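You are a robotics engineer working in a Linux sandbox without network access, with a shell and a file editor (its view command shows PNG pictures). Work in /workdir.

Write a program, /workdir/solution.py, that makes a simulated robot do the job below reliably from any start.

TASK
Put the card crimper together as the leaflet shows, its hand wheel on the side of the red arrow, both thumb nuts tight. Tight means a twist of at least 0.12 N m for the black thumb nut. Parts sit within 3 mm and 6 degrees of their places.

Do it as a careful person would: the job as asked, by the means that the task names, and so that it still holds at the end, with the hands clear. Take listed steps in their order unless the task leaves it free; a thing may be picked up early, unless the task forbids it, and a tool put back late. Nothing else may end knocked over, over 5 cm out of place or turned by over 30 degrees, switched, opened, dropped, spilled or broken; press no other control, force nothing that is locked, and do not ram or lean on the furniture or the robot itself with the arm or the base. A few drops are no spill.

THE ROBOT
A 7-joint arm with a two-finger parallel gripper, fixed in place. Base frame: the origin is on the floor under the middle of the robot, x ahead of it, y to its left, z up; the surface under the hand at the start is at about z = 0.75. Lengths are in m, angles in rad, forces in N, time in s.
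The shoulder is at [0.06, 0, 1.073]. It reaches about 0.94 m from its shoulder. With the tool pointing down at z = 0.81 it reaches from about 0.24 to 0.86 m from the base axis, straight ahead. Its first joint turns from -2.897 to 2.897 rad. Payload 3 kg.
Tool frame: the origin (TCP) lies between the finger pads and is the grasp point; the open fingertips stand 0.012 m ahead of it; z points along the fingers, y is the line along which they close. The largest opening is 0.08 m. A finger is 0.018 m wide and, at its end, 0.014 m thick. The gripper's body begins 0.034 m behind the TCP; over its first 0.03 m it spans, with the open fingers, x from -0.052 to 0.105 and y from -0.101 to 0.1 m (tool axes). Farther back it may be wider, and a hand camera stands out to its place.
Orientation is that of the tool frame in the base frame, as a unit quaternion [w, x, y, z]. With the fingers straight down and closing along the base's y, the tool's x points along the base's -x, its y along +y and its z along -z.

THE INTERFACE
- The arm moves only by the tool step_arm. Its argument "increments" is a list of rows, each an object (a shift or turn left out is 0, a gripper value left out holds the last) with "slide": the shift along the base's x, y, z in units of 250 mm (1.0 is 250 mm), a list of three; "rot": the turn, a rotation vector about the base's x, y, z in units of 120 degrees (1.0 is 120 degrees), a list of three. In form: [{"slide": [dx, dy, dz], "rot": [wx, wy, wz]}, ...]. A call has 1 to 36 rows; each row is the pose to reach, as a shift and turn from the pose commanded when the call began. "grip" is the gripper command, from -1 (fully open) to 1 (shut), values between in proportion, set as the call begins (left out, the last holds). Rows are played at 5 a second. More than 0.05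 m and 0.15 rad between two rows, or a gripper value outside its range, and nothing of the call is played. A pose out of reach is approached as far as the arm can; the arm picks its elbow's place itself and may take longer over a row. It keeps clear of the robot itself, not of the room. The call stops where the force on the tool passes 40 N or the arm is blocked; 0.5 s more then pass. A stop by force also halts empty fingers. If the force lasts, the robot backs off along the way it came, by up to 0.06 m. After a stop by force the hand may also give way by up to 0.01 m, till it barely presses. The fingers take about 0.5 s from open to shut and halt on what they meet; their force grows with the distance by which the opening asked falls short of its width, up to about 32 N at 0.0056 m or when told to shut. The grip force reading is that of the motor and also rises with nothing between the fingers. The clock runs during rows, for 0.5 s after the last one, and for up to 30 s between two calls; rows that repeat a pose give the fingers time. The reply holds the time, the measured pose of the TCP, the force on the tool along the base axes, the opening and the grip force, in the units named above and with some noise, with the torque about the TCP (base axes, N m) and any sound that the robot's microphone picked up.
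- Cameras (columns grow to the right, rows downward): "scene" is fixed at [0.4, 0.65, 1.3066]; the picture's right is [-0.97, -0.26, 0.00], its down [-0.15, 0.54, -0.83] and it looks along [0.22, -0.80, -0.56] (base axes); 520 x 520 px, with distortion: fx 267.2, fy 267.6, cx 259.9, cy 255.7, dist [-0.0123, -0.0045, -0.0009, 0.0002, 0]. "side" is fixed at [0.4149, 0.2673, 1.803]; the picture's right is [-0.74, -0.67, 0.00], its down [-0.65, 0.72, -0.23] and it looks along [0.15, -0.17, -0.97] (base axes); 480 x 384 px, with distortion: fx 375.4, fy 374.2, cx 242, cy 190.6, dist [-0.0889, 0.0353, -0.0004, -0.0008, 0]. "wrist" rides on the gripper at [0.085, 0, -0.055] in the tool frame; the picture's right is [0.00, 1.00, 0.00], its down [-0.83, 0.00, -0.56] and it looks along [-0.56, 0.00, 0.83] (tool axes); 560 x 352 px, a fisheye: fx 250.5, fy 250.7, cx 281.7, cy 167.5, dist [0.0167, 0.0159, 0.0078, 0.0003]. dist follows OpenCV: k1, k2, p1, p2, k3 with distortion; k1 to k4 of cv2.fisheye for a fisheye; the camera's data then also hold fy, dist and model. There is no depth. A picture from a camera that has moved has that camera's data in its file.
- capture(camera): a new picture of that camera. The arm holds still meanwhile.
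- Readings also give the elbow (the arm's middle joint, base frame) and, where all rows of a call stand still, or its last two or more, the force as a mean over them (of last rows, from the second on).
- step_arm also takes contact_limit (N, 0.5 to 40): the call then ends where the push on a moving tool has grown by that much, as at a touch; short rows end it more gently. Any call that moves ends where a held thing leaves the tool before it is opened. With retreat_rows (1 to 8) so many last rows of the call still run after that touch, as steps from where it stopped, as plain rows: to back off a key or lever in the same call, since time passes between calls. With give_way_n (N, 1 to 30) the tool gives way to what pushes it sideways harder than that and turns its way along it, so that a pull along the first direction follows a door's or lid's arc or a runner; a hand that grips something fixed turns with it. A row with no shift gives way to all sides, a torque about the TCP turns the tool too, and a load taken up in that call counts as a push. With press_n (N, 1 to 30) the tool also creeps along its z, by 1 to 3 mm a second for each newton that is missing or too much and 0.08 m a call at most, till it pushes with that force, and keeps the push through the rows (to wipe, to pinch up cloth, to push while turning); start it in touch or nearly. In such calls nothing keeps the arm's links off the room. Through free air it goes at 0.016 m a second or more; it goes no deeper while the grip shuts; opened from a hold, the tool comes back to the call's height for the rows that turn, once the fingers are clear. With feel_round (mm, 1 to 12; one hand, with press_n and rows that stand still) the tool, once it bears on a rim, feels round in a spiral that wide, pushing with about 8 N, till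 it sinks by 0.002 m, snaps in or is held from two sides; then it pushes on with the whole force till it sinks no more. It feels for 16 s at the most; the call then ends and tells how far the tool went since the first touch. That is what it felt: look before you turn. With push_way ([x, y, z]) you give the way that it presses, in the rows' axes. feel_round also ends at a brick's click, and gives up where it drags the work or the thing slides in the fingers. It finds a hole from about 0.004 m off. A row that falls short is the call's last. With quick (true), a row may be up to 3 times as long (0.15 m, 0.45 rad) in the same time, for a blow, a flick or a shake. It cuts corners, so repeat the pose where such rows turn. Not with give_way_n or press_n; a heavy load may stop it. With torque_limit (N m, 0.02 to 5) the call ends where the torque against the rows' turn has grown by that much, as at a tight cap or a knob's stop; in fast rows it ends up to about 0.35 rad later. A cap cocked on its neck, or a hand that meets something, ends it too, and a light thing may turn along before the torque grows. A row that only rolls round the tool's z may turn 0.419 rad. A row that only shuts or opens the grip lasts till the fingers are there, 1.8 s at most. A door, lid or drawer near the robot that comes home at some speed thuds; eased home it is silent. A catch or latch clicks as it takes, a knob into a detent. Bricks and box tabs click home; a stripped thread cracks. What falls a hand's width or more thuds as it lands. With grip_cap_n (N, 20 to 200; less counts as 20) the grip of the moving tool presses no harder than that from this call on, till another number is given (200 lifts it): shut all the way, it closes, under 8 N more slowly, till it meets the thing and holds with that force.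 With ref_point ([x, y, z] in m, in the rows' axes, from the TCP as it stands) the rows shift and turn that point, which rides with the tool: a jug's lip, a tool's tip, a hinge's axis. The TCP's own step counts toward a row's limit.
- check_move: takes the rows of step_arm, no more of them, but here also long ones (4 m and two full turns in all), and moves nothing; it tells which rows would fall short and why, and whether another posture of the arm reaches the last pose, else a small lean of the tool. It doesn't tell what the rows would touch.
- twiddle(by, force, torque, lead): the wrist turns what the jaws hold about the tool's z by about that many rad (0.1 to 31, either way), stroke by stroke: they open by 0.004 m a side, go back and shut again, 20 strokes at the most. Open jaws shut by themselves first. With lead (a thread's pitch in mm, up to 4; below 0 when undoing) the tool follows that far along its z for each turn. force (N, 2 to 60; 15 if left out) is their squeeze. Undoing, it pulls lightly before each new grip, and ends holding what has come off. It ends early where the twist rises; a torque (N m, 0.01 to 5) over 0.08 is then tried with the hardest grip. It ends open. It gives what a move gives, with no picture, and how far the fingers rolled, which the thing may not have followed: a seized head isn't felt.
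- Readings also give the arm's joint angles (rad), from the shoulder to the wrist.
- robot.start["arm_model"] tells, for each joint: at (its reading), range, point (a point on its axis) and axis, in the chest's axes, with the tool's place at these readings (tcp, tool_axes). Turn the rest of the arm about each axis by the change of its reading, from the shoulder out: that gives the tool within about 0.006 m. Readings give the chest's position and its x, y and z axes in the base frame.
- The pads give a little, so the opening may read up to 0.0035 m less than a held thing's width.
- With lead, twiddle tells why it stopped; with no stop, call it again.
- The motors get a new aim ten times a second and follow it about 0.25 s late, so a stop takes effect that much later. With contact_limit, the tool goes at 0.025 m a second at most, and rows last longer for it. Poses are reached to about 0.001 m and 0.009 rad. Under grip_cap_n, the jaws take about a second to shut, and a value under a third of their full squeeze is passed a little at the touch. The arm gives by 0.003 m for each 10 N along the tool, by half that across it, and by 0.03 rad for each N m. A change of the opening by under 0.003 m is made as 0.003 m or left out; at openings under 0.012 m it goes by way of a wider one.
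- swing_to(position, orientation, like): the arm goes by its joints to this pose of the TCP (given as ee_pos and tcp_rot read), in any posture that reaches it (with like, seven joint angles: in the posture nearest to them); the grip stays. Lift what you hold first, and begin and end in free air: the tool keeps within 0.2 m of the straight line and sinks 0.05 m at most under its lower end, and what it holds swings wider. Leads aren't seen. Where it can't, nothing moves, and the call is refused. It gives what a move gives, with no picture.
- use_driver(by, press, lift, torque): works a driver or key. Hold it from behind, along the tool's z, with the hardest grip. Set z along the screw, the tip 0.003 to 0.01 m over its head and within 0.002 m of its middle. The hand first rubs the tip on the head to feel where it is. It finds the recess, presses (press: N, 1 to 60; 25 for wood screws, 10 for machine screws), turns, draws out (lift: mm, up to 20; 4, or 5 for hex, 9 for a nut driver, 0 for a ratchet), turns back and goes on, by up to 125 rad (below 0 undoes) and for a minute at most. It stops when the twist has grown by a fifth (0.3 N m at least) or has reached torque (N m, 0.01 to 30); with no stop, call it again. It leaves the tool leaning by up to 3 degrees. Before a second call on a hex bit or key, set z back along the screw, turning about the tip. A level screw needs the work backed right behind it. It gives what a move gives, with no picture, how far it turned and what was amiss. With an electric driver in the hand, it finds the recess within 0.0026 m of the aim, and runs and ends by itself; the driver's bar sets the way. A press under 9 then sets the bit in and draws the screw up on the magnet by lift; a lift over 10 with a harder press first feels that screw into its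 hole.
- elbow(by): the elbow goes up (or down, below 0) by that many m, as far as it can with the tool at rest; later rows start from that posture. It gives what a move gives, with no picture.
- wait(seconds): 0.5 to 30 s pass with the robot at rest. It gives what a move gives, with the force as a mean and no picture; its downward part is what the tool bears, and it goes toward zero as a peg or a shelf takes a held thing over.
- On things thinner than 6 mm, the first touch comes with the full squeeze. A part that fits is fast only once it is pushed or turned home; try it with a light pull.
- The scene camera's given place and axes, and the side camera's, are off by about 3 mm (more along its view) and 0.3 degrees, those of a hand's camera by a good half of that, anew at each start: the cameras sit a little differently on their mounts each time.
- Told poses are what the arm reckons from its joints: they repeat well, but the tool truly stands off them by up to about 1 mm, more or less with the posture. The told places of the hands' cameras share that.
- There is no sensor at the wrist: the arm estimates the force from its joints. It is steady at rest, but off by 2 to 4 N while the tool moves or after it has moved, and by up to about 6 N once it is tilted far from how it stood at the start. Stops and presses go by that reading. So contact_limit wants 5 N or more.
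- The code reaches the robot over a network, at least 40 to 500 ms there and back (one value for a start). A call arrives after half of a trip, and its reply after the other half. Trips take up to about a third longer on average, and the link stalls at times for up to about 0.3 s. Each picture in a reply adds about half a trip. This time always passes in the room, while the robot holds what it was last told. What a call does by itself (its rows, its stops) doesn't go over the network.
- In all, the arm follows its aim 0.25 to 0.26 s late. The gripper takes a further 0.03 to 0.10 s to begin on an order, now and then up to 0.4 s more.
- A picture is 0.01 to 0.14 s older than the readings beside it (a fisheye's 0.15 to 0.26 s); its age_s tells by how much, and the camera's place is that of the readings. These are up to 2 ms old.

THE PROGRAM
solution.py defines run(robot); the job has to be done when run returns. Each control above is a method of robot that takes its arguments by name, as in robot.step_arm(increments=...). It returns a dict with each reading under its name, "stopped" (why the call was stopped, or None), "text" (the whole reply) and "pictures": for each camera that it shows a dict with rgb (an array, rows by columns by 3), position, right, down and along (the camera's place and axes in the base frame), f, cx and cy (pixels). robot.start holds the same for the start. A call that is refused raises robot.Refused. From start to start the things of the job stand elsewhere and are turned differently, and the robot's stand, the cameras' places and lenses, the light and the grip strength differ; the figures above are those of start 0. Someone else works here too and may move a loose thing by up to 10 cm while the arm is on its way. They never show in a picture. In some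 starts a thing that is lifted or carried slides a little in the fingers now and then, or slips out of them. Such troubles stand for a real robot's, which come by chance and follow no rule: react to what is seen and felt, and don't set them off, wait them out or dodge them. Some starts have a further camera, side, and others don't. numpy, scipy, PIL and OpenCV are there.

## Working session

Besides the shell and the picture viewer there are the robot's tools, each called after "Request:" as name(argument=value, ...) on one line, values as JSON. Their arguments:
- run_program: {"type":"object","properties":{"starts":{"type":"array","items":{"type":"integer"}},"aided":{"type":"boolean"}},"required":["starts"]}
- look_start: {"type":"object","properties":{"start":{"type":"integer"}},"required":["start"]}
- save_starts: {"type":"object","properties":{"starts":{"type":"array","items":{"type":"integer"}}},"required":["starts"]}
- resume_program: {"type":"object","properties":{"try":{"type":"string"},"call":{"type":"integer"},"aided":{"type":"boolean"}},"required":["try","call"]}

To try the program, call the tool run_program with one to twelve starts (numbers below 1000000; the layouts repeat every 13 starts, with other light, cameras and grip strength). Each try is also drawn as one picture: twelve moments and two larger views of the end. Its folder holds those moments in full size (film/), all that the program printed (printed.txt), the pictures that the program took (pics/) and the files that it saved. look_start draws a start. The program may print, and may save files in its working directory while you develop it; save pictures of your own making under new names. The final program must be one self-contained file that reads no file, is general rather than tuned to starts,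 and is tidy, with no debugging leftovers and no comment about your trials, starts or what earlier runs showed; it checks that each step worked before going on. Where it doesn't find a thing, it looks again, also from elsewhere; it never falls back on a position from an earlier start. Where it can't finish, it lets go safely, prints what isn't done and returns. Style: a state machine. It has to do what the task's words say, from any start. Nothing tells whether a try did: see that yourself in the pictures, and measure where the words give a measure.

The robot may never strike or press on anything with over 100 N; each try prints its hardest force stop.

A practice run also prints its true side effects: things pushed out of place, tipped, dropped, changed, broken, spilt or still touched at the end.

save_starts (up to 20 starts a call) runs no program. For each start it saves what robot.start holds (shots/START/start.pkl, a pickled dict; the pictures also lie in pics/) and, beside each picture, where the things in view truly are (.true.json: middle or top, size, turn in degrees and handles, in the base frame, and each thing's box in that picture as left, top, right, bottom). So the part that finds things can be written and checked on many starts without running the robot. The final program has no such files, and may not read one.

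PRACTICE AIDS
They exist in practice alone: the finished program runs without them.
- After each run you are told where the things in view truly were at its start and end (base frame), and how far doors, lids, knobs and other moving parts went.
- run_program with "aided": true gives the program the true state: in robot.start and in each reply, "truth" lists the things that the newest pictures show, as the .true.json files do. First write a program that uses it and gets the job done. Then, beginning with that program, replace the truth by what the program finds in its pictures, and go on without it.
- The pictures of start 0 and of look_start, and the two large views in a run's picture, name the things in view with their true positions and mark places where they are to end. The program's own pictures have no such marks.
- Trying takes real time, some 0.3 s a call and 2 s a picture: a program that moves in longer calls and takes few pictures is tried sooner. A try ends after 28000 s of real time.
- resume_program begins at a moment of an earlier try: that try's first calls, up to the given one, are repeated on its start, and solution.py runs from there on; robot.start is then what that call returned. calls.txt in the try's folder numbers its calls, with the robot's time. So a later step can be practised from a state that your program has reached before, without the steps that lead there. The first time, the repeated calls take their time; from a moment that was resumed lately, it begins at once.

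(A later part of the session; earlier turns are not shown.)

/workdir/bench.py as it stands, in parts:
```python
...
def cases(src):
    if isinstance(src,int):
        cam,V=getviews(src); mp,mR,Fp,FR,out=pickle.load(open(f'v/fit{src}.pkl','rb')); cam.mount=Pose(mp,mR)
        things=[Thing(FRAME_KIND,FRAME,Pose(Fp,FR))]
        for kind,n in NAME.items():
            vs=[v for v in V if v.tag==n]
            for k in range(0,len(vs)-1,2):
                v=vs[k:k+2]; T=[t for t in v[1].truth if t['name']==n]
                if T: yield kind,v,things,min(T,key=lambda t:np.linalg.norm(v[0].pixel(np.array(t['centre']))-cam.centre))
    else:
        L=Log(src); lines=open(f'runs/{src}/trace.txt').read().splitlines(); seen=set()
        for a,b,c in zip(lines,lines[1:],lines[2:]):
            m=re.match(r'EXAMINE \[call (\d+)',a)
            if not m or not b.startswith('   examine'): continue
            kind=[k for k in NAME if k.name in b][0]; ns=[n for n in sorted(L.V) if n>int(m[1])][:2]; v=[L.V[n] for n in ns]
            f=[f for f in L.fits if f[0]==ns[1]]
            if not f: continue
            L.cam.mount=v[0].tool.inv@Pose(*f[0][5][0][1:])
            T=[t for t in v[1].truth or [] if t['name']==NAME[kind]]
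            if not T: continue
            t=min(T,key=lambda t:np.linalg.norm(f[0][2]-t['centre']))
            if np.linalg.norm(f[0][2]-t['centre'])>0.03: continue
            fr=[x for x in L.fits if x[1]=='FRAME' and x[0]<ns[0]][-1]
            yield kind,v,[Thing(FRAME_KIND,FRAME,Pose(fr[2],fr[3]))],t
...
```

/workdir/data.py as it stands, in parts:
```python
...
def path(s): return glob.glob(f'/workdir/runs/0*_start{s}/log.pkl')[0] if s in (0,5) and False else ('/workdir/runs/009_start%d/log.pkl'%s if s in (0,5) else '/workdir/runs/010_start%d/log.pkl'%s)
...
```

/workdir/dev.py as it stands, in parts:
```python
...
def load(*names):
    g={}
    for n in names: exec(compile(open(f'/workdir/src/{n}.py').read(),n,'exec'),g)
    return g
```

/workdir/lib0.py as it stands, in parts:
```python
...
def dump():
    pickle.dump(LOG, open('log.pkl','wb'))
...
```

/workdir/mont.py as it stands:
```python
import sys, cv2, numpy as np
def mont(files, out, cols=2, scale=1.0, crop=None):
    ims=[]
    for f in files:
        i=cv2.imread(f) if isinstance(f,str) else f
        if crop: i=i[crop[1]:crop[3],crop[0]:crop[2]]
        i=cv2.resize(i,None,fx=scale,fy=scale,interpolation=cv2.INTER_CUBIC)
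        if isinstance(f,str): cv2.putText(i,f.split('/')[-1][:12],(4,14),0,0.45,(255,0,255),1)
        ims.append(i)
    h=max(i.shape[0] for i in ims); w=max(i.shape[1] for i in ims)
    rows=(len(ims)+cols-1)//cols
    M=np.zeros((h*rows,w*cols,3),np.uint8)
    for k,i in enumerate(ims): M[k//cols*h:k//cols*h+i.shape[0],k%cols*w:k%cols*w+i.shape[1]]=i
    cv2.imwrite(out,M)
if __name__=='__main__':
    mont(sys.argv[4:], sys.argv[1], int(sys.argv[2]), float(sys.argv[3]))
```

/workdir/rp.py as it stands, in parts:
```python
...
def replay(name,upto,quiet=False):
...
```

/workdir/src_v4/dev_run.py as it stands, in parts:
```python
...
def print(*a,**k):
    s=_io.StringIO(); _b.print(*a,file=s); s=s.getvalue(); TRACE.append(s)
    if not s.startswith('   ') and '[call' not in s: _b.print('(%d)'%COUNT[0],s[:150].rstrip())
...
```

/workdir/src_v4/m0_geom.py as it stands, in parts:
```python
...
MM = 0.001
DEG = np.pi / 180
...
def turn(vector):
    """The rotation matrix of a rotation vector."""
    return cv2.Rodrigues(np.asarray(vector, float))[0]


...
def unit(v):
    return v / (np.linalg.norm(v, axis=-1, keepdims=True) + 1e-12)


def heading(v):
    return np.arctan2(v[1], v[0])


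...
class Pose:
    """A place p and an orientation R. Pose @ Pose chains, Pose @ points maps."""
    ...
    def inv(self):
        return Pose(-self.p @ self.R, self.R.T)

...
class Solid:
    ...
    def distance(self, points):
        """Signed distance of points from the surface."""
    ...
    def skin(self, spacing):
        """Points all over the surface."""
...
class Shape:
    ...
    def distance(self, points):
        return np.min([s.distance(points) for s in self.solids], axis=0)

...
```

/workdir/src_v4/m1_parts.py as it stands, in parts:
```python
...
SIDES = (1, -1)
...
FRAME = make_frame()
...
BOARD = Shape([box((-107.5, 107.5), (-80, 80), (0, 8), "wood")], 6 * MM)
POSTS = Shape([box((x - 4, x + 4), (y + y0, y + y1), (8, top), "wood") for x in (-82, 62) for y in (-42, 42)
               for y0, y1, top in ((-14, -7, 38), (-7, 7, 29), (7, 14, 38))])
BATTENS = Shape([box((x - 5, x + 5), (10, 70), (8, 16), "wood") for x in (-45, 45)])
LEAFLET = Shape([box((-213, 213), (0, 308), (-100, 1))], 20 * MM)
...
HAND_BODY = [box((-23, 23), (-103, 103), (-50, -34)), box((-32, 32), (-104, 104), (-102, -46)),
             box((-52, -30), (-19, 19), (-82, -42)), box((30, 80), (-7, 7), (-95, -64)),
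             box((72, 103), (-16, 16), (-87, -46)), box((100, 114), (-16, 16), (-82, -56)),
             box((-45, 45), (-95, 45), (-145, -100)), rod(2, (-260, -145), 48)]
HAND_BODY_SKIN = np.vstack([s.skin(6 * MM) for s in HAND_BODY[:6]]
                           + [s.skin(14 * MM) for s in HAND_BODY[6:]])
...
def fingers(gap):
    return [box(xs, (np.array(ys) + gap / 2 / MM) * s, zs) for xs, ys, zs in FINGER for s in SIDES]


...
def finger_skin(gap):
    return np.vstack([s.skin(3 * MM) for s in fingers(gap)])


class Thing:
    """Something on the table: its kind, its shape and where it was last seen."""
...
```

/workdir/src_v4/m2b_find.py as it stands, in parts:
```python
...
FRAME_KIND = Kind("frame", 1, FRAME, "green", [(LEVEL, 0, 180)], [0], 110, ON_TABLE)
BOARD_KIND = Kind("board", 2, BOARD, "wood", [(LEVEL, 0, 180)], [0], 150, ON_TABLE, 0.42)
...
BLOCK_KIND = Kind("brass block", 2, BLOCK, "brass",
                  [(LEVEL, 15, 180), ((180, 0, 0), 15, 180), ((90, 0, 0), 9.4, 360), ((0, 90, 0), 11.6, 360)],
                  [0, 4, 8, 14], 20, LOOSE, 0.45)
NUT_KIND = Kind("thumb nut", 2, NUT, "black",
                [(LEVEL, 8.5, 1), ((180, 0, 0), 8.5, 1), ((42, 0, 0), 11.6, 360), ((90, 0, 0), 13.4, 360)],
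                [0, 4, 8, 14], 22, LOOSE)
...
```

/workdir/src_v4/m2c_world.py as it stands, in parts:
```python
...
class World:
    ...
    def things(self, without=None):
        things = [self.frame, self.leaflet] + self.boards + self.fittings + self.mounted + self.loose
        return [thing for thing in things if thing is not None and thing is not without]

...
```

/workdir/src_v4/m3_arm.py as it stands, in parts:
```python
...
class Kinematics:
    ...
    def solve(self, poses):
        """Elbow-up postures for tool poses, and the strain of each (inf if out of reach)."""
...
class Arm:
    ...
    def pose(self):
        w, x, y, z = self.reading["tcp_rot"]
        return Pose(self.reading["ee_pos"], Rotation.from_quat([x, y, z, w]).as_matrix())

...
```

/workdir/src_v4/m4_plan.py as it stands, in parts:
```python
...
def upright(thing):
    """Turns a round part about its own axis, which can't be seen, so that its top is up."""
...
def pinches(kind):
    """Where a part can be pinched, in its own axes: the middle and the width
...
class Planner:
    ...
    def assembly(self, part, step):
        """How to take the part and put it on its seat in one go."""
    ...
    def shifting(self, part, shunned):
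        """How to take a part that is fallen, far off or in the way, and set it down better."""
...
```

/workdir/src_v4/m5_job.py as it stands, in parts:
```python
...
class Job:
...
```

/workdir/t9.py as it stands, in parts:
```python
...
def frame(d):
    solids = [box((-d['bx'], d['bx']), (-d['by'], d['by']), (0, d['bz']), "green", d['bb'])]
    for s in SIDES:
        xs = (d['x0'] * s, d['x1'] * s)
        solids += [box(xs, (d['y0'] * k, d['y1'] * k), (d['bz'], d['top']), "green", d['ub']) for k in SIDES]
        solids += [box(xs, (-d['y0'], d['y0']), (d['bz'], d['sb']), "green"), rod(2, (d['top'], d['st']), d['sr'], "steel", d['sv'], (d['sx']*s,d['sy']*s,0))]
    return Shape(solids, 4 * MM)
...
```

```bash
cd /workdir && grep -n "" runs/020_start120/trace.txt | sed -n 150,290p | cut -c1-190
```

```text
150:CHOOSE [call 249, t 521, cpu 82] 
151:EXAMINE [call 249, t 521, cpu 82] 
152:   examine thumb nut 0.87 [683.64  51.8  757.61] [-0. -0.  1.]
153:CHOOSE [call 254, t 532, cpu 85] 
154:EXAMINE [call 254, t 532, cpu 85] 
155:   examine thumb nut 0.74 [647.92  56.14 763.02] [0.16 0.99 0.01]
156:CHOOSE [call 259, t 545, cpu 88] 
157:choose: the hand has no room to take the thumb nut
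158:RECOVER [call 259, t 545, cpu 88] 
159:OVERVIEW [call 261, t 553, cpu 88] 
160:   frame 0.76 True [-0.08  0.5  -0.92 -0.4   2.64 -2.03]
161:CALIBRATE [call 278, t 573, cpu 89] 
162:   found 0.61676496 0.6082894880144342 mount [ 0.59  0.91 -2.15  1.92 -3.48 -0.46]
163:    thumb nut 0.84 [683.56  51.76 758.53]
164:    thumb nut 0.84 [648.02  56.35 762.98]
165:    board 0.71 [686.31 -76.26 749.25]
166:    board 0.66 [678.09 456.97 749.42]
167:   fittings [0.09 0.09 0.12 0.71]
168:   fittings [0.02 0.47 0.07 0.08]
169:HAUL [call 287, t 591, cpu 97] 
170:CHOOSE [call 287, t 591, cpu 97] 
171:EXAMINE [call 287, t 591, cpu 97] 
172:   examine thumb nut 0.84 [683.54  51.61 757.83] [-0. -0.  1.]
173:   plan 3.45 True [ 0.18 -0.18 13.49] [-0.06  0.06 -1.  ] 0.043 [ 0.71 -0.08  0.77]
174:PICK [call 293, t 612, cpu 101] [ 0.41  0.48 -0.37  2.06  0.4   0.6  -1.02]
175:   last look 0.59 [-0.24  0.09  0.13  0.03  2.71 -0.01]
176:   gap 0.0269 [0.  0.4 1.3]
177:SET_DOWN [call 300, t 628, cpu 101] 
178:   hold 0 [0.83 0.79 0.79] [-0.11 -0.14 -0.09  0.29 -1.11 -0.04]
179:CHOOSE [call 306, t 639, cpu 101] 
180:EXAMINE [call 306, t 639, cpu 101] 
181:   examine thumb nut 0.84 [706.98 -76.31 766.1 ] [-0.  0.  1.]
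182:   plan 0.0 False [0. 0. 7.] [ 0.  0. -1.] 0.043 [0.65 0.27 0.88]
183:PICK [call 312, t 652, cpu 103] [ 0.32  0.7  -0.48  1.74  0.34  0.86 -0.88]
184:   last look 0.82 [-0.35 -0.05  0.04 -1.64 -0.43 -0.01]
185:   gap 0.0254 [-0.2  1.4  0.8]
186:ALIGN [call 319, t 666, cpu 104] [ 0.45  0.82 -0.63  1.77  0.66  0.77  0.17]
187:   hold 2 [0.3  0.78 0.78] [-0.23 -0.09  4.28  0.21  6.73 -0.01]
188:   hold 2 [0.34 0.71 0.72] [-0.15  0.04  2.84 -2.3   1.   -0.06]
189:   frame 0.57 True [ 0.15 -0.07  0.85 -0.35 -1.1  -2.46]
190:   hold 0 [0.76 0.72 0.73] [ 0.08 -0.   -0.02 -0.64 -0.58  0.  ]
191:   frame 0.58 True [-0.18 -0.26 -0.02 -1.85  2.08  1.62]
192:INSERT [call 326, t 678, cpu 105] [ 0.74  0.49 -0.35  1.83  0.22  0.85 -0.78]
193:   lowered True 5.5 [-0.9  1.   1.7]
194:SCREW [call 328, t 682, cpu 105] 
195:   twiddled None 18.675 0.9034
196:   twiddled None 15.533 0.9006
197:   twiddled the twist at the wrist rose to the torque asked for 3.211 0.9002
198:VERIFY [call 332, t 843, cpu 105] 
199:   frame 0.68 True [-0.61  0.37 -0.79 -0.21  2.04  7.11]
200:   over [0.78, 0.73]
201:   verify 0.78 [-0.04 -0.18  0.26] 1.5
202:CHOOSE [call 337, t 852, cpu 106] 
203:EXAMINE [call 337, t 852, cpu 106] 
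204:   examine thumb nut 0.79 [647.56  56.22 762.55] [0.15 0.99 0.  ]
205:   plan 6.73 True [0.   5.82 1.47] [ 0.   -0.94  0.34] 0.043 [0.55 0.   0.76]
206:PICK [call 342, t 864, cpu 109] [ 0.03  0.42  0.06  2.05 -0.12  0.74 -0.61]
207:   last look 0.82 [ 0.18  0.28  0.04  3.15 -0.47  2.63]
208:   gap 0.0254 [-0.4  0.5  1.8]
209:SET_DOWN [call 349, t 879, cpu 110] 
210:   hold 0 [0.75 0.73 0.72] [-0.79  0.03 -0.53  0.01  1.6  -0.04]
211:CHOOSE [call 355, t 892, cpu 110] 
212:EXAMINE [call 355, t 892, cpu 110] 
213:   examine thumb nut 0.8 [547.72   4.41 762.55] [-0.99  0.14  0.01]
214:   plan 3.4 True [ 0.   10.89  3.37] [ 0.   -0.96 -0.27] 0.043 [ 0.53 -0.04  0.76]
215:PICK [call 362, t 907, cpu 116] [ 0.15  0.27 -0.13  2.4  -0.04  0.55 -0.65]
216:   last look 0.86 [ 0.4  -0.54 -0.03 -0.19 -1.24 -4.38]
217:   gap 0.025 [-1.2  1.   2.4]
218:SET_DOWN [call 369, t 925, cpu 117] 
219:   [370 step_arm] stopped in row 19: the held thing left the tool; the commanded pose is now the measured one [] {'wrist_force': [1.8, -0.2, 2.0], 'ft_torque': [0.0, -0.28, 0.12], 'finge
220:set_down: stopped in row 19: the held thing left the tool; the commanded pose is now the measured one
221:RECOVER [call 370, t 929, cpu 117] 
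222:SWEEP [call 373, t 937, cpu 117] 
223:   frame 0.7 True [-0.23  1.04  0.15  0.21 -1.13 -2.25]
224:OVERVIEW [call 386, t 958, cpu 117] 
225:CALIBRATE [call 403, t 977, cpu 118] 
226:   found 0.59244984 0.5799428422241724 mount [ 0.59  0.91 -2.15  1.92 -3.48 -0.46]
227:    thumb nut 0.9 [540.13 -46.24 757.4 ]
228:    board 0.68 [686.15 -76.46 749.13]
229:    board 0.59 [678.28 456.74 749.72]
230:   fittings [0.1  0.11 0.15 0.69]
231:   fittings [0.03 0.57 0.1  0.11]
232:HAUL [call 412, t 994, cpu 127] 
233:CHOOSE [call 412, t 994, cpu 127] 
234:EXAMINE [call 412, t 994, cpu 127] 
235:   examine thumb nut 0.81 [539.5  -46.45 758.48] [-0.  0.  1.]
236:   plan 0.0 False [0. 0. 7.] [ 0.  0. -1.] 0.043 [0.69 0.13 0.88]
237:PICK [call 419, t 1018, cpu 129] [ 0.1   0.28 -0.17  2.4  -0.02  0.54 -0.66]
238:   last look 0.77 [ 0.11  0.37 -0.04 -0.01 -0.9  -0.  ]
239:   gap 0.0271 [0.4 3.  5.9]
240:ALIGN [call 426, t 1033, cpu 129] [ 0.42  0.42 -0.44  2.43  0.48  0.37  1.08]
241:   [427 step_arm] stopped in row 23: the held thing left the tool; the commanded pose is now the measured one ['heard: thud'] {'wrist_force': [-1.6, 1.3, 1.6], 'ft_torque': [-0.21, -0.31
242:align: stopped in row 23: the held thing left the tool; the commanded pose is now the measured one
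243:RECOVER [call 427, t 1038, cpu 129] 
244:OVERVIEW [call 430, t 1043, cpu 130] 
245:   frame 0.7 True [-0.41  0.34 -1.3  -0.51  5.31  0.68]
246:CALIBRATE [call 447, t 1062, cpu 130] 
247:   found 0.56959397 0.550565689978339 mount [ 0.59  0.91 -2.15  1.92 -3.48 -0.46]
248:    thumb nut 0.31 [1020.31  -23.38  761.09]
249:    thumb nut 0.66 [709.08 116.79 778.09]
250:    board 0.7 [686.1  -76.61 749.13]
251:    board 0.58 [678.05 456.92 749.5 ]
252:   fittings [0.1  0.11 0.15 0.7 ]
253:   fittings [0.01 0.57 0.08 0.1 ]
254:HAUL [call 456, t 1080, cpu 137] 
255:CHOOSE [call 456, t 1080, cpu 137] 
256:EXAMINE [call 456, t 1080, cpu 137] 
257:   examine thumb nut 0.65 [709.32 115.78 778.29] [-1.    0.06  0.01]
258:CHOOSE [call 462, t 1101, cpu 139] 
259:choose: the hand has no room to take the thumb nut
260:RECOVER [call 462, t 1101, cpu 139] 
261:OVERVIEW [call 464, t 1107, cpu 139] 
262:   frame 0.55 True [-0.81  0.34 -1.15  0.98  2.69  0.13]
263:CALIBRATE [call 481, t 1126, cpu 140] 
264:   found 0.6096725 0.5856407348239429 mount [ 0.59  0.91 -2.15  1.92 -3.48 -0.46]
265:    thumb nut 0.65 [709.5  116.89 777.98]
266:    board 0.71 [686.36 -76.39 749.24]
267:    board 0.56 [678.07 457.08 749.38]
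268:   fittings [0.09 0.1  0.17 0.69]
269:   fittings [0.03 0.49 0.08 0.11]
270:HAUL [call 490, t 1144, cpu 146] 
271:CHOOSE [call 490, t 1144, cpu 146] 
272:EXAMINE [call 490, t 1144, cpu 146] 
273:   examine thumb nut 0.63 [709.37 115.56 779.39] [-1.    0.05 -0.  ]
274:CHOOSE [call 496, t 1165, cpu 149] 
275:choose: the hand has no room to take the thumb nut
276:RECOVER [call 496, t 1165, cpu 149] 
277:SWEEP [call 498, t 1171, cpu 149] 
278:   frame 0.71 True [ 0.05  1.34  0.3   0.05 -2.   -1.25]
279:OVERVIEW [call 511, t 1192, cpu 149] 
280:CALIBRATE [call 528, t 1212, cpu 150] 
281:   found 0.598643 0.5688877465985667 mount [ 0.59  0.91 -2.15  1.92 -3.48 -0.46]
282:    thumb nut 0.23 [1000.63  -53.57  776.7 ]
283:    thumb nut 0.0 [987.5 372.5 758.5]
284:    thumb nut 0.64 [709.23 116.46 778.18]
285:    board 0.66 [686.15 -76.58 749.22]
286:    board 0.58 [678.14 456.67 749.61]
287:   fittings [0.08 0.08 0.13 0.71]
288:   fittings [0.02 0.52 0.06 0.08]
289:HAUL [call 537, t 1229, cpu 160] 
290:CHOOSE [call 537, t 1229, cpu 160] 
```

```bash
cd /workdir && grep -h -A0 "left the tool\|slipped out" runs/01[6-9]*/trace.txt runs/020*/trace.txt | grep -v "^   " | cut -c1-80 | sort | uniq -c | sort -k1nr | head -40; ls runs | cut -c1-3 | uniq -c; cat dev.py
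```

```text
     22 --
      4 pick: the brass block has slipped out
      3 align: stopped in row 5: the held thing left the tool; the commanded pose is now
      3 pick: the bridge has slipped out
      2 align: stopped in row 10: the held thing left the tool; the commanded pose is no
      2 align: stopped in row 8: the held thing left the tool; the commanded pose is now
      2 set_down: stopped in row 17: the held thing left the tool; the commanded pose is
      1 align: stopped in row 13: the held thing left the tool; the commanded pose is no
      1 align: stopped in row 17: the held thing left the tool; the commanded pose is no
      1 align: stopped in row 23: the held thing left the tool; the commanded pose is no
      1 align: stopped in row 7: the held thing left the tool; the commanded pose is now
      1 align: stopped in row 9: the held thing left the tool; the commanded pose is now
      1 insert: the hand wheel roller has slipped out
      1 set_down: stopped in row 19: the held thing left the tool; the commanded pose is
      1 002
      1 003
      1 004
      1 005
      1 006
      1 007
      1 008
      2 009
     11 010
      6 011
      1 012
      1 013
      2 014
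      4 015
      2 017
      7 018
     12 019
     12 020
import sys, pickle, json, glob, time
sys.path.insert(0,'/workdir')
import numpy as np, cv2
from mont import mont
def load(*names):
    g={}
    for n in names: exec(compile(open(f'/workdir/src/{n}.py').read(),n,'exec'),g)
    return g
```

```bash
cd /workdir && cat > mkworlds.py <<'E'
from rp import *
import os,re
out={}
for d in sorted(glob.glob('runs/020_*'))+['runs/019_start110','runs/019_start111']:
    name=os.path.basename(d)
    tr=open(d+'/trace.txt').read()
    n=int(re.search(r'EXAMINE \[call (\d+)',tr).group(1))
    J=replay(name,n,True); w=J.world
    pk=lambda t:(t.pose.p,t.pose.R)
    st={k:v for k,v in J.robot.start.items() if k not in('truth',)}
    out[name]=dict(start=st,frame=pk(w.frame),leaflet=pk(w.leaflet),boards=[pk(t) for t in w.boards],fit=[pk(t) for t in w.fittings],clutter=w.clutter,loose=[(t.kind.name,)+pk(t) for t in w.loose])
    print(name,w.frame.pose.p,heading(w.frame.pose.R[:,0])/DEG,(w.frame.pose.inv@w.leaflet.pose.p)*1000,flush=True)
pickle.dump(out,open('worlds.pkl','wb'))
E
OMP_NUM_THREADS=1 timeout 560 python3 mkworlds.py
```

```text
020_start112 [0.669 0.202 0.75 ] -114.0601987456233 [-116.583  114.237    0.079]
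020_start113 [0.61  0.048 0.75 ] -97.46830045095207 [ 32.237 176.898   0.03 ]
020_start114 [0.545 0.118 0.75 ] 91.08754711314148 [ -28.404 -286.162    0.069]
020_start115 [0.61 0.1  0.75] 101.72505939697837 [-141.011 -150.865    0.019]
020_start116 [0.38  0.458 0.75 ] 81.60816915026224 [279.014 -86.173   0.032]
020_start117 [0.639 0.068 0.75 ] -9.20447279051686 [169.873 149.145  -0.009]
020_start118 [ 0.475 -0.395  0.75 ] -66.30352979680178 [216.791  11.345   0.023]
020_start120 [0.671 0.196 0.75 ] 90.82385766528492 [ -25.364 -165.852    0.073]
020_start121 [0.565 0.006 0.75 ] 169.0658758057884 [-267.39    14.596   -0.004]
020_start122 [0.454 0.58  0.75 ] 62.323138283974075 [195.633 -37.772   0.056]
020_start123 [0.57  0.006 0.75 ] -15.55788840703291 [252.504  24.896   0.027]
020_start128 [0.609 0.101 0.75 ] 101.47786055911877 [-143.769 -150.591    0.019]
019_start110 [0.57  0.006 0.75 ] -15.640617683905921 [250.911  25.033  -0.217]
019_start111 [0.422 0.475 0.75 ] -21.551355577401413 [ 55.226 238.565   0.04 ]
```

```bash
cd /workdir && cat > drop.py <<'E'
from rp import *
W=pickle.load(open('/workdir/worlds.pkl','rb'))
class R0:
    class Refused(Exception): pass
def make(name,stage):
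    d=W[name]; r=R0(); r.start=d['start']; J=Job(r); w=J.world
    w.frame=Thing(FRAME_KIND,FRAME,Pose(*d['frame'])); w.leaflet=Thing(None,LEAFLET,Pose(*d['leaflet']))
    w.boards=[Thing(BOARD_KIND,BOARD,Pose(*b)) for b in d['boards']]
    w.fittings=[Thing(None,s,Pose(*b)) for s,b in zip((POSTS,BATTENS),d['fit'])]
    w.clutter=d['clutter']
    w.mounted=[Thing(s.kind,s.kind.shape,w.frame.pose@s.seat) for s in J.steps[:stage]]
    return J
def drop(J,kind,rng,where):
    w=J.world
    while True:
        rest=kind.rests[rng.integers(len(kind.rests))] if rng.random()<0.5 or kind is not NUT_KIND else kind.rests[rng.integers(2)]
        x,y=rng.uniform(-150,150),rng.uniform(-95,95)
        on=abs(x)<106 and abs(y)<51
        if on!=(where=='base'): continue
        p=w.frame.pose@(np.array([x,y,0])*MM)
        pose=Pose(p*[1,1,0]+rest.p+Z*0.0146*on,turn(rng.uniform(0,6.28)*Z)@rest.R)
        if all(t.shape.distance(t.pose.inv@pose@kind.shape.skin).min()>-0.3*MM for t in w.things()):
            t=Thing(kind,kind.shape,pose); upright(t); return t,(x,y)
if __name__=='__main__':
    kind,stage={'nut':(NUT_KIND,6),'block':(BLOCK_KIND,3)}[sys.argv[1]]
    where=sys.argv[2]; N=int(sys.argv[3]); rng=np.random.default_rng(1); res=[]
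    for name in W:
        J=make(name,stage)
        for k in range(N):
            J.world.loose=[]
            part,xy=drop(J,kind,rng,where); J.world.loose=[part]
            t0=time.process_time()
            a=J.planner.assembly(part,J.step)[0]
            s=J.planner.shifting(part,[(part.pose.p,0.04)]) if a>5 else (0,)
            ok=np.isfinite(min(a,s[0])); res.append(ok)
            print(name,k,'%5.0f %5.0f'%xy,J.world.frame.pose.R.T@part.pose.R[:,2],'%.1f %.1f'%(a,s[0]),'%.0fs'%(time.process_time()-t0),'' if ok else 'FAIL',flush=True)
    print(np.mean(res))
E
export OMP_NUM_THREADS=1; (timeout 560 python3 drop.py nut base 4 > o1.txt 2>&1 &) ; timeout 560 python3 drop.py nut table 4 > o2.txt 2>&1; sleep 20; cat o1.txt o2.txt
```

```text
020_start112 0   -71    48 [0.284 0.606 0.743] inf inf 2s FAIL
020_start112 1     3    48 [-0.  0. -1.] inf inf 2s FAIL
020_start112 2   101   -41 [ 0. -0.  1.] inf 5.1 3s 
020_start112 3   -77   -46 [-0.  0. -1.] inf inf 2s FAIL
020_start113 0   -24    31 [ 0.879 -0.477 -0.   ] inf inf 1s FAIL
020_start113 1    87    49 [ 0. -0.  1.] inf 2.8 2s 
020_start113 2   -94   -20 [ 0. -0.  1.] inf inf 2s FAIL
020_start113 3     6   -36 [ 0. -0.  1.] inf inf 2s FAIL
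020_start114 0    85   -47 [0. 0. 1.] inf 2.9 4s 
020_start114 1   -92     7 [ 0.13  -0.656  0.743] inf inf 1s FAIL
020_start114 2  -103   -22 [ 0.83  -0.558  0.   ] inf inf 1s FAIL
020_start114 3    97    47 [ 0.168 -0.648  0.743] inf 4.3 3s 
020_start115 0   -98    -3 [-0.158  0.65   0.743] inf inf 1s FAIL
020_start115 1  -102   -11 [-0.  0.  1.] inf inf 2s FAIL
020_start115 2   -36    33 [ 0. -0. -1.] inf inf 1s FAIL
020_start115 3   -28   -38 [-0.  0.  1.] inf inf 2s FAIL
020_start116 0    44   -42 [-0.  0.  1.] inf inf 2s FAIL
020_start116 1   -99    22 [-0.  0.  1.] inf inf 1s FAIL
020_start116 2   -32   -40 [-0.996  0.09  -0.   ] inf inf 1s FAIL
020_start116 3   -26    35 [ 0. -0. -1.] inf inf 2s FAIL
020_start117 0    53    42 [-0.  0.  1.] inf inf 2s FAIL
020_start117 1   -35   -50 [-0.446  0.499  0.743] inf inf 2s FAIL
020_start117 2   -16    44 [-0.  0.  1.] inf 3.6 3s 
020_start117 3   -55    42 [ 0. -0. -1.] inf inf 2s FAIL
020_start118 0    88   -34 [0.999 0.035 0.   ] inf inf 1s FAIL
020_start118 1   -11   -45 [ 0.  0. -1.] inf 4.9 2s 
020_start118 2     6   -47 [-0.625  0.239  0.743] inf inf 1s FAIL
020_start118 3    38    35 [0.842 0.539 0.   ] inf inf 1s FAIL
020_start120 0    13    30 [0. 0. 1.] inf inf 1s FAIL
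020_start120 1    18    34 [-0. -0. -1.] inf inf 1s FAIL
020_start120 2    -6   -33 [ 0.467  0.884 -0.   ] inf inf 1s FAIL
020_start120 3    50   -37 [-0. -0. -1.] inf inf 1s FAIL
020_start121 0   -54    48 [0.659 0.115 0.743] inf inf 1s FAIL
020_start121 1    31   -47 [-0.927  0.376 -0.   ] inf inf 1s FAIL
020_start121 2    55   -50 [ 0.747 -0.665  0.   ] inf inf 1s FAIL
020_start121 3  -102   -26 [-0.972  0.234 -0.   ] inf inf 1s FAIL
020_start122 0    18   -35 [-0.  0.  1.] inf inf 1s FAIL
020_start122 1   -25   -25 [ 0. -0. -1.] inf inf 2s FAIL
020_start122 2   -95   -50 [ 0. -0. -1.] inf 10.7 3s 
020_start122 3   -89   -37 [ 0. -0. -1.] inf inf 2s FAIL
020_start123 0    80   -51 [-0.859 -0.513 -0.   ] inf 9.5 2s 
020_start123 1   -59   -45 [ 0. -0. -1.] inf inf 2s FAIL
020_start123 2   -90   -45 [-0.723 -0.691  0.   ] inf 4.8 3s 
020_start123 3  -105    49 [-0.  0.  1.] inf 2.3 5s 
020_start128 0     6   -23 [-0. -0. -1.] inf inf 2s FAIL
020_start128 1    19    46 [-0.979  0.205 -0.   ] inf inf 1s FAIL
020_start128 2    -5    48 [ 0.781 -0.625  0.   ] inf inf 1s FAIL
020_start128 3    43    32 [-0. -0. -1.] inf inf 1s FAIL
019_start110 0   -19   -38 [ 0.129 -0.657  0.743] inf inf 1s FAIL
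019_start110 1   -44    47 [0.46  0.487 0.743] inf inf 1s FAIL
019_start110 2    -2   -34 [-0.001 -0.    -1.   ] inf inf 1s FAIL
019_start110 3   -86   -40 [-0.38   0.551  0.743] inf inf 1s FAIL
019_start111 0  -101    45 [-0.  0. -1.] inf 12.5 2s 
019_start111 1   -45    45 [ 0. -0.  1.] inf inf 2s FAIL
019_start111 2    44    42 [-0.543 -0.391  0.743] inf inf 2s FAIL
019_start111 3   -15   -31 [-0.  0. -1.] inf inf 2s FAIL
0.19642857142857142
020_start112 0  -107    85 [-0.  0. -1.] inf inf 2s FAIL
020_start112 1  -102    89 [-0.984  0.178  0.   ] inf inf 1s FAIL
020_start112 2  -138     5 [-0.  0. -1.] inf inf 2s FAIL
020_start112 3   108    72 [ 0.464 -0.483  0.743] inf inf 1s FAIL
020_start113 0  -148    28 [-0.834  0.552  0.   ] inf 9.1 2s 
020_start113 1   139   -66 [ 0. -0.  1.] 0.4 0.0 0s 
020_start113 2    27   -90 [-0.  0. -1.] inf 5.0 5s 
020_start113 3    98    73 [ 0. -0.  1.] inf 1.3 3s 
020_start114 0   -21    70 [-0. -0. -1.] inf 10.1 2s 
020_start114 1   -73   -81 [-0.247  0.622  0.743] inf 4.3 4s 
020_start114 2    23    90 [-0.535 -0.845  0.   ] inf 8.4 2s 
020_start114 3     0   -80 [-0. -0. -1.] inf 3.7 2s 
020_start115 0     8   -67 [ 0.251  0.968 -0.   ] inf inf 1s FAIL
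020_start115 1   -33    90 [-0.  0.  1.] 0.4 0.0 0s 
020_start115 2   -90    93 [ 0. -0. -1.] inf 4.1 5s 
020_start115 3  -145    -1 [ 0. -0. -1.] inf 4.0 4s 
020_start116 0   -59    95 [ 0.127  0.992 -0.   ] inf 3.3 3s 
020_start116 1    78   -90 [ 0.654  0.757 -0.   ] inf 7.1 1s 
020_start116 2   -75   -81 [ 0. -0. -1.] inf 3.4 2s 
020_start116 3   136   -66 [ 0. -0. -1.] inf 5.0 3s 
020_start117 0   137    86 [ 0. -0. -1.] inf 7.0 2s 
020_start117 1   132   -91 [ 0. -0. -1.] inf 3.5 4s 
020_start117 2  -140   -13 [-0.  0.  1.] inf 1.2 2s 
020_start117 3  -144   -79 [-0.49   0.456  0.743] inf 3.7 1s 
020_start118 0   -11    73 [ 0.581 -0.332  0.743] inf inf 1s FAIL
020_start118 1  -131   -77 [ 0.956 -0.294  0.   ] inf 6.9 1s 
020_start118 2   -49   -70 [ 0.  0. -1.] inf inf 1s FAIL
020_start118 3   -24   -79 [-0.231 -0.628  0.743] 1.6 0.0 0s 
020_start120 0  -115   -73 [-0. -0. -1.] inf 7.5 2s 
020_start120 1    35   -89 [-0.647 -0.763  0.   ] inf inf 1s FAIL
020_start120 2   125    32 [-0. -0. -1.] inf inf 2s FAIL
020_start120 3  -130    88 [-0.622 -0.783  0.   ] inf 6.5 2s 
020_start121 0   134    28 [ 0.244 -0.623  0.743] inf inf 2s FAIL
020_start121 1  -134   -55 [0.425 0.517 0.743] inf inf 2s FAIL
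020_start121 2   -40   -84 [-0.  0.  1.] 2.2 0.0 0s 
020_start121 3  -129   -80 [-0.  0.  1.] inf 0.8 2s 
020_start122 0    74   -71 [ 0. -0. -1.] inf inf 1s FAIL
020_start122 1  -139    63 [-0.665 -0.073  0.743] inf 0.9 2s 
020_start122 2   127    31 [-0.  0.  1.] inf inf 1s FAIL
020_start122 3   -22   -72 [ 0. -0. -1.] inf 4.8 2s 
020_start123 0   -43    85 [ 0. -0. -1.] inf 10.3 2s 
020_start123 1   -75   -76 [ 0.082 -0.664  0.743] 1.3 0.0 0s 
020_start123 2   -35    93 [ 0. -0. -1.] inf 6.1 3s 
020_start123 3   134    88 [ 0.999 -0.033  0.   ] inf 3.8 4s 
020_start128 0    34   -88 [-0. -0. -1.] inf 4.7 2s 
020_start128 1   148    43 [-0.625 -0.238  0.743] inf 3.2 2s 
020_start128 2   -91   -75 [-0. -0. -1.] inf inf 2s FAIL
020_start128 3    16    81 [-0.437 -0.507  0.743] inf inf 1s FAIL
019_start110 0   122    77 [-0.001 -0.    -1.   ] inf 7.2 3s 
019_start110 1   -13    74 [ 0.917 -0.399 -0.001] inf 10.4 1s 
019_start110 2   129    71 [-0.001 -0.    -1.   ] inf 5.5 4s 
019_start110 3   -24   -90 [-0.001 -0.    -1.   ] inf 5.2 6s 
019_start111 0  -125   -36 [-0.  0. -1.] inf inf 2s FAIL
019_start111 1  -124   -25 [-0.  0. -1.] inf inf 1s FAIL
019_start111 2    -9    71 [-0.481 -0.876 -0.   ] inf inf 1s FAIL
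019_start111 3    69   -70 [-0.326  0.945  0.   ] inf 9.8 1s 
0.6785714285714286
```

```bash
cd /workdir && cat > t33.py <<'E'
from drop import *
@functools.lru_cache(None)
def front(gap,m_tip=1.5*MM,m_body=3*MM):
    cell=1*MM; g=np.arange(-130,131)*cell
    H=np.full((261,261),-9.0)
    xy=np.stack(np.meshgrid(g,g,indexing='ij'),-1)
    for solids,m in ((fingers(gap),m_tip),(HAND_BODY,m_body)):
        for s in solids:
            inside=np.all(np.abs(xy-s.mid[:2])<s.half[:2]+m,-1)
            H[inside]=np.maximum(H[inside],s.mid[2]+s.half[2]+m)
    return H
def cloud(w,part):
    pts=[]
    for t in w.things(part):
        for s in t.shape.solids:
            for sp,lo,hi in ((0.008,0.06,0.4),(0.003,0,0.06)):
                if s.distance(t.pose.inv@part.pose.p)<hi:
                    p=t.pose@s.skin(sp if t.shape is not LEAFLET else 0.012); d=np.linalg.norm(p-part.pose.p,axis=1)
                    pts.append(p[(d>=lo)&(d<hi)&(p[:,2]>0.752)])
    return np.vstack(pts+[w.clutter])
def free(tool,gap,pts):
    if (tool@HAND_BODY_SKIN[::7])[:,2].min()<0.754 or (tool@finger_skin(gap))[:,2].min()<0.7512: return False
    q=tool.inv@pts; ij=np.clip(np.round(q[:,:2]/MM).astype(int)+130,0,260)
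    return (q[:,2]>front(gap)[ij[:,0],ij[:,1]]).all()
def cands(part):
    out=[]
    for (middle,width,axis,cost),sign in itertools.product(pinches(part.kind),SIDES):
        y=part.pose.R@axis*sign
        if abs(y[2])<0.75:
            x=unit(np.cross(y,-Z))
            for pitch in range(-45,86,5):
                R=np.array([x,y,np.cross(x,y)]).T@turn(pitch*DEG*Y)
                for back,side in itertools.product((3,8),(0,6,-6)):
                    out.append((Pose(part.pose@(middle*MM)+R@np.array([side,0,-back])*MM,R),width,pitch,back,side))
    return out
kind,stage={'nut':(NUT_KIND,6),'block':(BLOCK_KIND,3)}[sys.argv[1]]
where=sys.argv[2]; N=int(sys.argv[3]); rng=np.random.default_rng(1); res=[]
for name in W:
    J=make(name,stage)
    for k in range(N):
        J.world.loose=[]
        part,xy=drop(J,kind,rng,where); J.world.loose=[part]
        t0=time.process_time()
        C=cands(part); pts=cloud(J.world,part)
        st=J.arm.kinematics.solve([c[0] for c in C])[1]
        fr=np.array([free(c[0],round((c[1]+6)*MM,3),pts) for c in C])
        good=fr&np.isfinite(st)
        res.append((fr.any(),good.any()))
        print(name,k,'%5.0f %5.0f'%xy,J.world.frame.pose.R.T@part.pose.R[:,2],len(pts),'free',fr.sum(),'reach',good.sum(),sorted(set(C[i][2] for i in np.flatnonzero(good))),'%.0fs'%(time.process_time()-t0),flush=True)
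print(np.mean(res,0))
E
export OMP_NUM_THREADS=1; (timeout 560 python3 t33.py nut base 4 > o1.txt 2>&1 &) ; timeout 560 python3 t33.py nut table 4 > o2.txt 2>&1; sleep 20; cut -c1-150 o1.txt; cut -c1-150 o2.txt
```

```text
020_start112 0   -71    48 [0.284 0.606 0.743] 8776 free 0 reach 0 [] 1s
020_start112 1     3    48 [-0.  0. -1.] 7906 free 0 reach 0 [] 1s
020_start112 2   101   -41 [ 0. -0.  1.] 7038 free 32 reach 11 [-35, -30, -25, 55, 60] 1s
020_start112 3   -77   -46 [-0.  0. -1.] 7809 free 0 reach 0 [] 1s
020_start113 0   -24    31 [ 0.879 -0.477 -0.   ] 9347 free 0 reach 0 [] 1s
020_start113 1    87    49 [ 0. -0.  1.] 7939 free 2 reach 2 [-35, -30] 1s
020_start113 2   -94   -20 [ 0. -0.  1.] 7798 free 1 reach 1 [60] 1s
020_start113 3     6   -36 [ 0. -0.  1.] 7623 free 11 reach 1 [60] 1s
020_start114 0    85   -47 [0. 0. 1.] 7256 free 13 reach 13 [-40, -35, 50, 55] 1s
020_start114 1   -92     7 [ 0.13  -0.656  0.743] 7354 free 0 reach 0 [] 1s
020_start114 2  -103   -22 [ 0.83  -0.558  0.   ] 6787 free 0 reach 0 [] 1s
020_start114 3    97    47 [ 0.168 -0.648  0.743] 6294 free 76 reach 62 [-30, -25, -20, -15, -10, 10, 15, 20, 25, 30, 35, 40, 45, 50, 55, 60] 1s
020_start115 0   -98    -3 [-0.158  0.65   0.743] 8477 free 0 reach 0 [] 1s
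020_start115 1  -102   -11 [-0.  0.  1.] 8174 free 4 reach 4 [55, 60] 1s
020_start115 2   -36    33 [ 0. -0. -1.] 8410 free 0 reach 0 [] 1s
020_start115 3   -28   -38 [-0.  0.  1.] 8648 free 0 reach 0 [] 2s
020_start116 0    44   -42 [-0.  0.  1.] 8024 free 3 reach 3 [55, 60, 65] 1s
020_start116 1   -99    22 [-0.  0.  1.] 6354 free 18 reach 1 [-40] 1s
020_start116 2   -32   -40 [-0.996  0.09  -0.   ] 7355 free 10 reach 10 [-40, -35, -30, 55, 60, 65] 1s
020_start116 3   -26    35 [ 0. -0. -1.] 7350 free 0 reach 0 [] 2s
020_start117 0    53    42 [-0.  0.  1.] 8945 free 4 reach 4 [60, 65] 2s
020_start117 1   -35   -50 [-0.446  0.499  0.743] 6787 free 0 reach 0 [] 2s
020_start117 2   -16    44 [-0.  0.  1.] 7305 free 23 reach 16 [55, 60, 65] 2s
020_start117 3   -55    42 [ 0. -0. -1.] 7614 free 0 reach 0 [] 1s
020_start118 0    88   -34 [0.999 0.035 0.   ] 8956 free 0 reach 0 [] 1s
020_start118 1   -11   -45 [ 0.  0. -1.] 6748 free 0 reach 0 [] 1s
020_start118 2     6   -47 [-0.625  0.239  0.743] 6783 free 0 reach 0 [] 1s
020_start118 3    38    35 [0.842 0.539 0.   ] 9208 free 0 reach 0 [] 1s
020_start120 0    13    30 [0. 0. 1.] 8395 free 0 reach 0 [] 1s
020_start120 1    18    34 [-0. -0. -1.] 8224 free 0 reach 0 [] 1s
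020_start120 2    -6   -33 [ 0.467  0.884 -0.   ] 8831 free 0 reach 0 [] 1s
020_start120 3    50   -37 [-0. -0. -1.] 9270 free 0 reach 0 [] 1s
020_start121 0   -54    48 [0.659 0.115 0.743] 7833 free 0 reach 0 [] 1s
020_start121 1    31   -47 [-0.927  0.376 -0.   ] 6829 free 0 reach 0 [] 1s
020_start121 2    55   -50 [ 0.747 -0.665  0.   ] 6860 free 0 reach 0 [] 1s
020_start121 3  -102   -26 [-0.972  0.234 -0.   ] 8130 free 4 reach 4 [-35, -30, -25, 25] 1s
020_start122 0    18   -35 [-0.  0.  1.] 8277 free 2 reach 1 [60] 2s
020_start122 1   -25   -25 [ 0. -0. -1.] 8660 free 0 reach 0 [] 2s
020_start122 2   -95   -50 [ 0. -0. -1.] 5936 free 0 reach 0 [] 2s
020_start122 3   -89   -37 [ 0. -0. -1.] 6681 free 0 reach 0 [] 1s
020_start123 0    80   -51 [-0.859 -0.513 -0.   ] 8002 free 11 reach 11 [-35, -30, 50, 55, 60, 65] 1s
020_start123 1   -59   -45 [ 0. -0. -1.] 6881 free 0 reach 0 [] 1s
020_start123 2   -90   -45 [-0.723 -0.691  0.   ] 6090 free 39 reach 13 [-40, -35, -30] 1s
020_start123 3  -105    49 [-0.  0.  1.] 5149 free 220 reach 98 [10, 15, 20, 25, 30, 35, 40, 45, 50, 55, 60, 65] 1s
020_start128 0     6   -23 [-0. -0. -1.] 8611 free 0 reach 0 [] 2s
020_start128 1    19    46 [-0.979  0.205 -0.   ] 7134 free 15 reach 3 [-30, -25] 1s
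020_start128 2    -5    48 [ 0.781 -0.625  0.   ] 6802 free 0 reach 0 [] 1s
020_start128 3    43    32 [-0. -0. -1.] 8551 free 0 reach 0 [] 1s
019_start110 0   -19   -38 [ 0.129 -0.657  0.743] 7293 free 12 reach 12 [-40, 55, 60, 65] 1s
019_start110 1   -44    47 [0.46  0.487 0.743] 6806 free 0 reach 0 [] 1s
019_start110 2    -2   -34 [-0.001 -0.    -1.   ] 7316 free 0 reach 0 [] 1s
019_start110 3   -86   -40 [-0.38   0.551  0.743] 6424 free 0 reach 0 [] 1s
020_start112 0  -107    85 [-0.  0. -1.] 6905 free 0 reach 0 [] 1s
020_start112 1  -102    89 [-0.984  0.178  0.   ] 6912 free 0 reach 0 [] 1s
020_start112 2  -138     5 [-0.  0. -1.] 6997 free 5 reach 0 [] 1s
020_start112 3   108    72 [ 0.464 -0.483  0.743] 6014 free 0 reach 0 [] 1s
020_start113 0  -148    28 [-0.834  0.552  0.   ] 5823 free 16 reach 3 [-5, 0] 1s
020_start113 1   139   -66 [ 0. -0.  1.] 4629 free 342 reach 305 [-30, -25, -20, -15, -10, -5, 0, 5, 10, 15, 20, 25, 30, 35, 40, 45, 50] 1s
020_start113 2    27   -90 [-0.  0. -1.] 5086 free 20 reach 19 [-20, -15, -10, -5, 0, 5] 1s
020_start113 3    98    73 [ 0. -0.  1.] 6531 free 26 reach 26 [-20, -15, -10, -5, 10, 15, 20] 1s
020_start114 0   -21    70 [-0. -0. -1.] 4720 free 0 reach 0 [] 1s
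020_start114 1   -73   -81 [-0.247  0.622  0.743] 5702 free 28 reach 27 [-30, -25, -20, -15, -10, -5, 40, 45, 50] 1s
020_start114 2    23    90 [-0.535 -0.845  0.   ] 4343 free 27 reach 13 [-10, 35, 40, 45, 50, 55] 1s
020_start114 3     0   -80 [-0. -0. -1.] 5958 free 8 reach 8 [-20, -15, -10, -5, 0] 1s
020_start115 0     8   -67 [ 0.251  0.968 -0.   ] 6789 free 0 reach 0 [] 1s
020_start115 1   -33    90 [-0.  0.  1.] 5023 free 180 reach 119 [-30, -25, -20, -15, -10, -5, 0, 5, 30, 35, 40, 45, 50] 1s
020_start115 2   -90    93 [ 0. -0. -1.] 4938 free 53 reach 53 [-20, -15, -10, -5, 0, 5, 10, 15, 20] 1s
020_start115 3  -145    -1 [ 0. -0. -1.] 6275 free 23 reach 23 [-20, -15, -10, -5, 0] 1s
020_start116 0   -59    95 [ 0.127  0.992 -0.   ] 4238 free 68 reach 47 [-10, -5, 0, 5, 30, 35, 40, 45, 50, 55] 0s
020_start116 1    78   -90 [ 0.654  0.757 -0.   ] 6056 free 52 reach 44 [-30, -25, -20, -15, -10, -5, 25, 30, 35, 40, 45, 50, 55] 0s
020_start116 2   -75   -81 [ 0. -0. -1.] 4796 free 7 reach 7 [-20, -15, -10, -5, 0] 1s
020_start116 3   136   -66 [ 0. -0. -1.] 6401 free 42 reach 42 [-20, -15, -10, -5, 0, 5, 10, 15, 20] 1s
020_start117 0   137    86 [ 0. -0. -1.] 6705 free 10 reach 10 [-5, 0, 5, 10, 15] 1s
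020_start117 1   132   -91 [ 0. -0. -1.] 5615 free 67 reach 67 [-20, -15, -10, -5, 0, 5, 10, 15, 20] 1s
020_start117 2  -140   -13 [-0.  0.  1.] 4501 free 143 reach 88 [-30, -25, -20, -15, -10, -5, 0, 15, 20, 35, 40, 45, 50] 1s
020_start117 3  -144   -79 [-0.49   0.456  0.743] 4116 free 14 reach 13 [30, 35, 40, 45, 50, 55] 1s
020_start118 0   -11    73 [ 0.581 -0.332  0.743] 5944 free 0 reach 0 [] 1s
020_start118 1  -131   -77 [ 0.956 -0.294  0.   ] 4339 free 84 reach 80 [-30, -25, -20, -15, -10, -5, 0, 5, 15, 20, 25, 30, 35, 40, 45, 50, 55] 1s
020_start118 2   -49   -70 [ 0.  0. -1.] 5279 free 0 reach 0 [] 1s
020_start118 3   -24   -79 [-0.231 -0.628  0.743] 5155 free 49 reach 46 [-30, -25, -20, -15, -10, -5, 40, 45, 50, 55] 1s
020_start120 0  -115   -73 [-0. -0. -1.] 6472 free 21 reach 21 [-20, -15, -10, -5, 0, 5, 10, 15, 20] 1s
020_start120 1    35   -89 [-0.647 -0.763  0.   ] 6903 free 0 reach 0 [] 1s
020_start120 2   125    32 [-0. -0. -1.] 6401 free 0 reach 0 [] 1s
020_start120 3  -130    88 [-0.622 -0.783  0.   ] 4860 free 80 reach 78 [-30, -25, -20, -15, -10, -5, 0, 5, 10, 25, 30, 35, 40, 45, 50, 55] 1s
020_start121 0   134    28 [ 0.244 -0.623  0.743] 4958 free 0 reach 0 [] 1s
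020_start121 1  -134   -55 [0.425 0.517 0.743] 6517 free 17 reach 0 [] 1s
020_start121 2   -40   -84 [-0.  0.  1.] 5930 free 50 reach 6 [-10, 0] 1s
020_start121 3  -129   -80 [-0.  0.  1.] 6338 free 190 reach 136 [-20, -15, -10, -5, 0, 5, 10, 15, 20, 25, 30, 35, 40] 1s
020_start122 0    74   -71 [ 0. -0. -1.] 6911 free 0 reach 0 [] 1s
020_start122 1  -139    63 [-0.665 -0.073  0.743] 4505 free 125 reach 102 [-30, -25, -20, -15, -10, -5, 0, 5, 10, 15, 20, 25, 30] 1s
020_start122 2   127    31 [-0.  0.  1.] 7596 free 0 reach 0 [] 1s
020_start122 3   -22   -72 [ 0. -0. -1.] 6044 free 1 reach 1 [-20] 1s
020_start123 0   -43    85 [ 0. -0. -1.] 4801 free 16 reach 1 [0] 1s
020_start123 1   -75   -76 [ 0.082 -0.664  0.743] 4856 free 65 reach 65 [-30, -25, -20, -15, -10, -5, 5, 10, 15, 20, 25, 30, 35, 40, 45, 50, 55] 1s
020_start123 2   -35    93 [ 0. -0. -1.] 4789 free 23 reach 4 [0, 5] 1s
020_start123 3   134    88 [ 0.999 -0.033  0.   ] 6312 free 132 reach 103 [-15, -10, -5, 0, 5, 10, 15, 20, 25, 30, 35, 40, 45] 1s
020_start128 0    34   -88 [-0. -0. -1.] 6307 free 17 reach 17 [-20, -15, -10, -5, 0] 1s
020_start128 1   148    43 [-0.625 -0.238  0.743] 4638 free 65 reach 36 [-15, -10, -5, 0, 35, 40, 45, 50, 55] 1s
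020_start128 2   -91   -75 [-0. -0. -1.] 6797 free 0 reach 0 [] 1s
020_start128 3    16    81 [-0.437 -0.507  0.743] 5238 free 6 reach 1 [-20] 1s
019_start110 0   122    77 [-0.001 -0.    -1.   ] 6364 free 47 reach 26 [-20, -15, -10, -5, 0, 5, 10, 15, 20] 1s
019_start110 1   -13    74 [ 0.917 -0.399 -0.001] 5286 free 3 reach 3 [45, 50] 1s
019_start110 2   129    71 [-0.001 -0.    -1.   ] 6470 free 45 reach 25 [-20, -15, -10, -5, 0, 5, 10, 15, 20] 1s
019_start110 3   -24   -90 [-0.001 -0.    -1.   ] 4864 free 22 reach 22 [-20, -15, -10, -5, 0, 5] 1s
019_start111 0  -125   -36 [-0.  0. -1.] 4812 free 0 reach 0 [] 1s
019_start111 1  -124   -25 [-0.  0. -1.] 5058 free 0 reach 0 [] 1s
019_start111 2    -9    71 [-0.481 -0.876 -0.   ] 6322 free 0 reach 0 [] 1s
019_start111 3    69   -70 [-0.326  0.945  0.   ] 5212 free 0 reach 0 [] 1s
[0.696 0.661]
```

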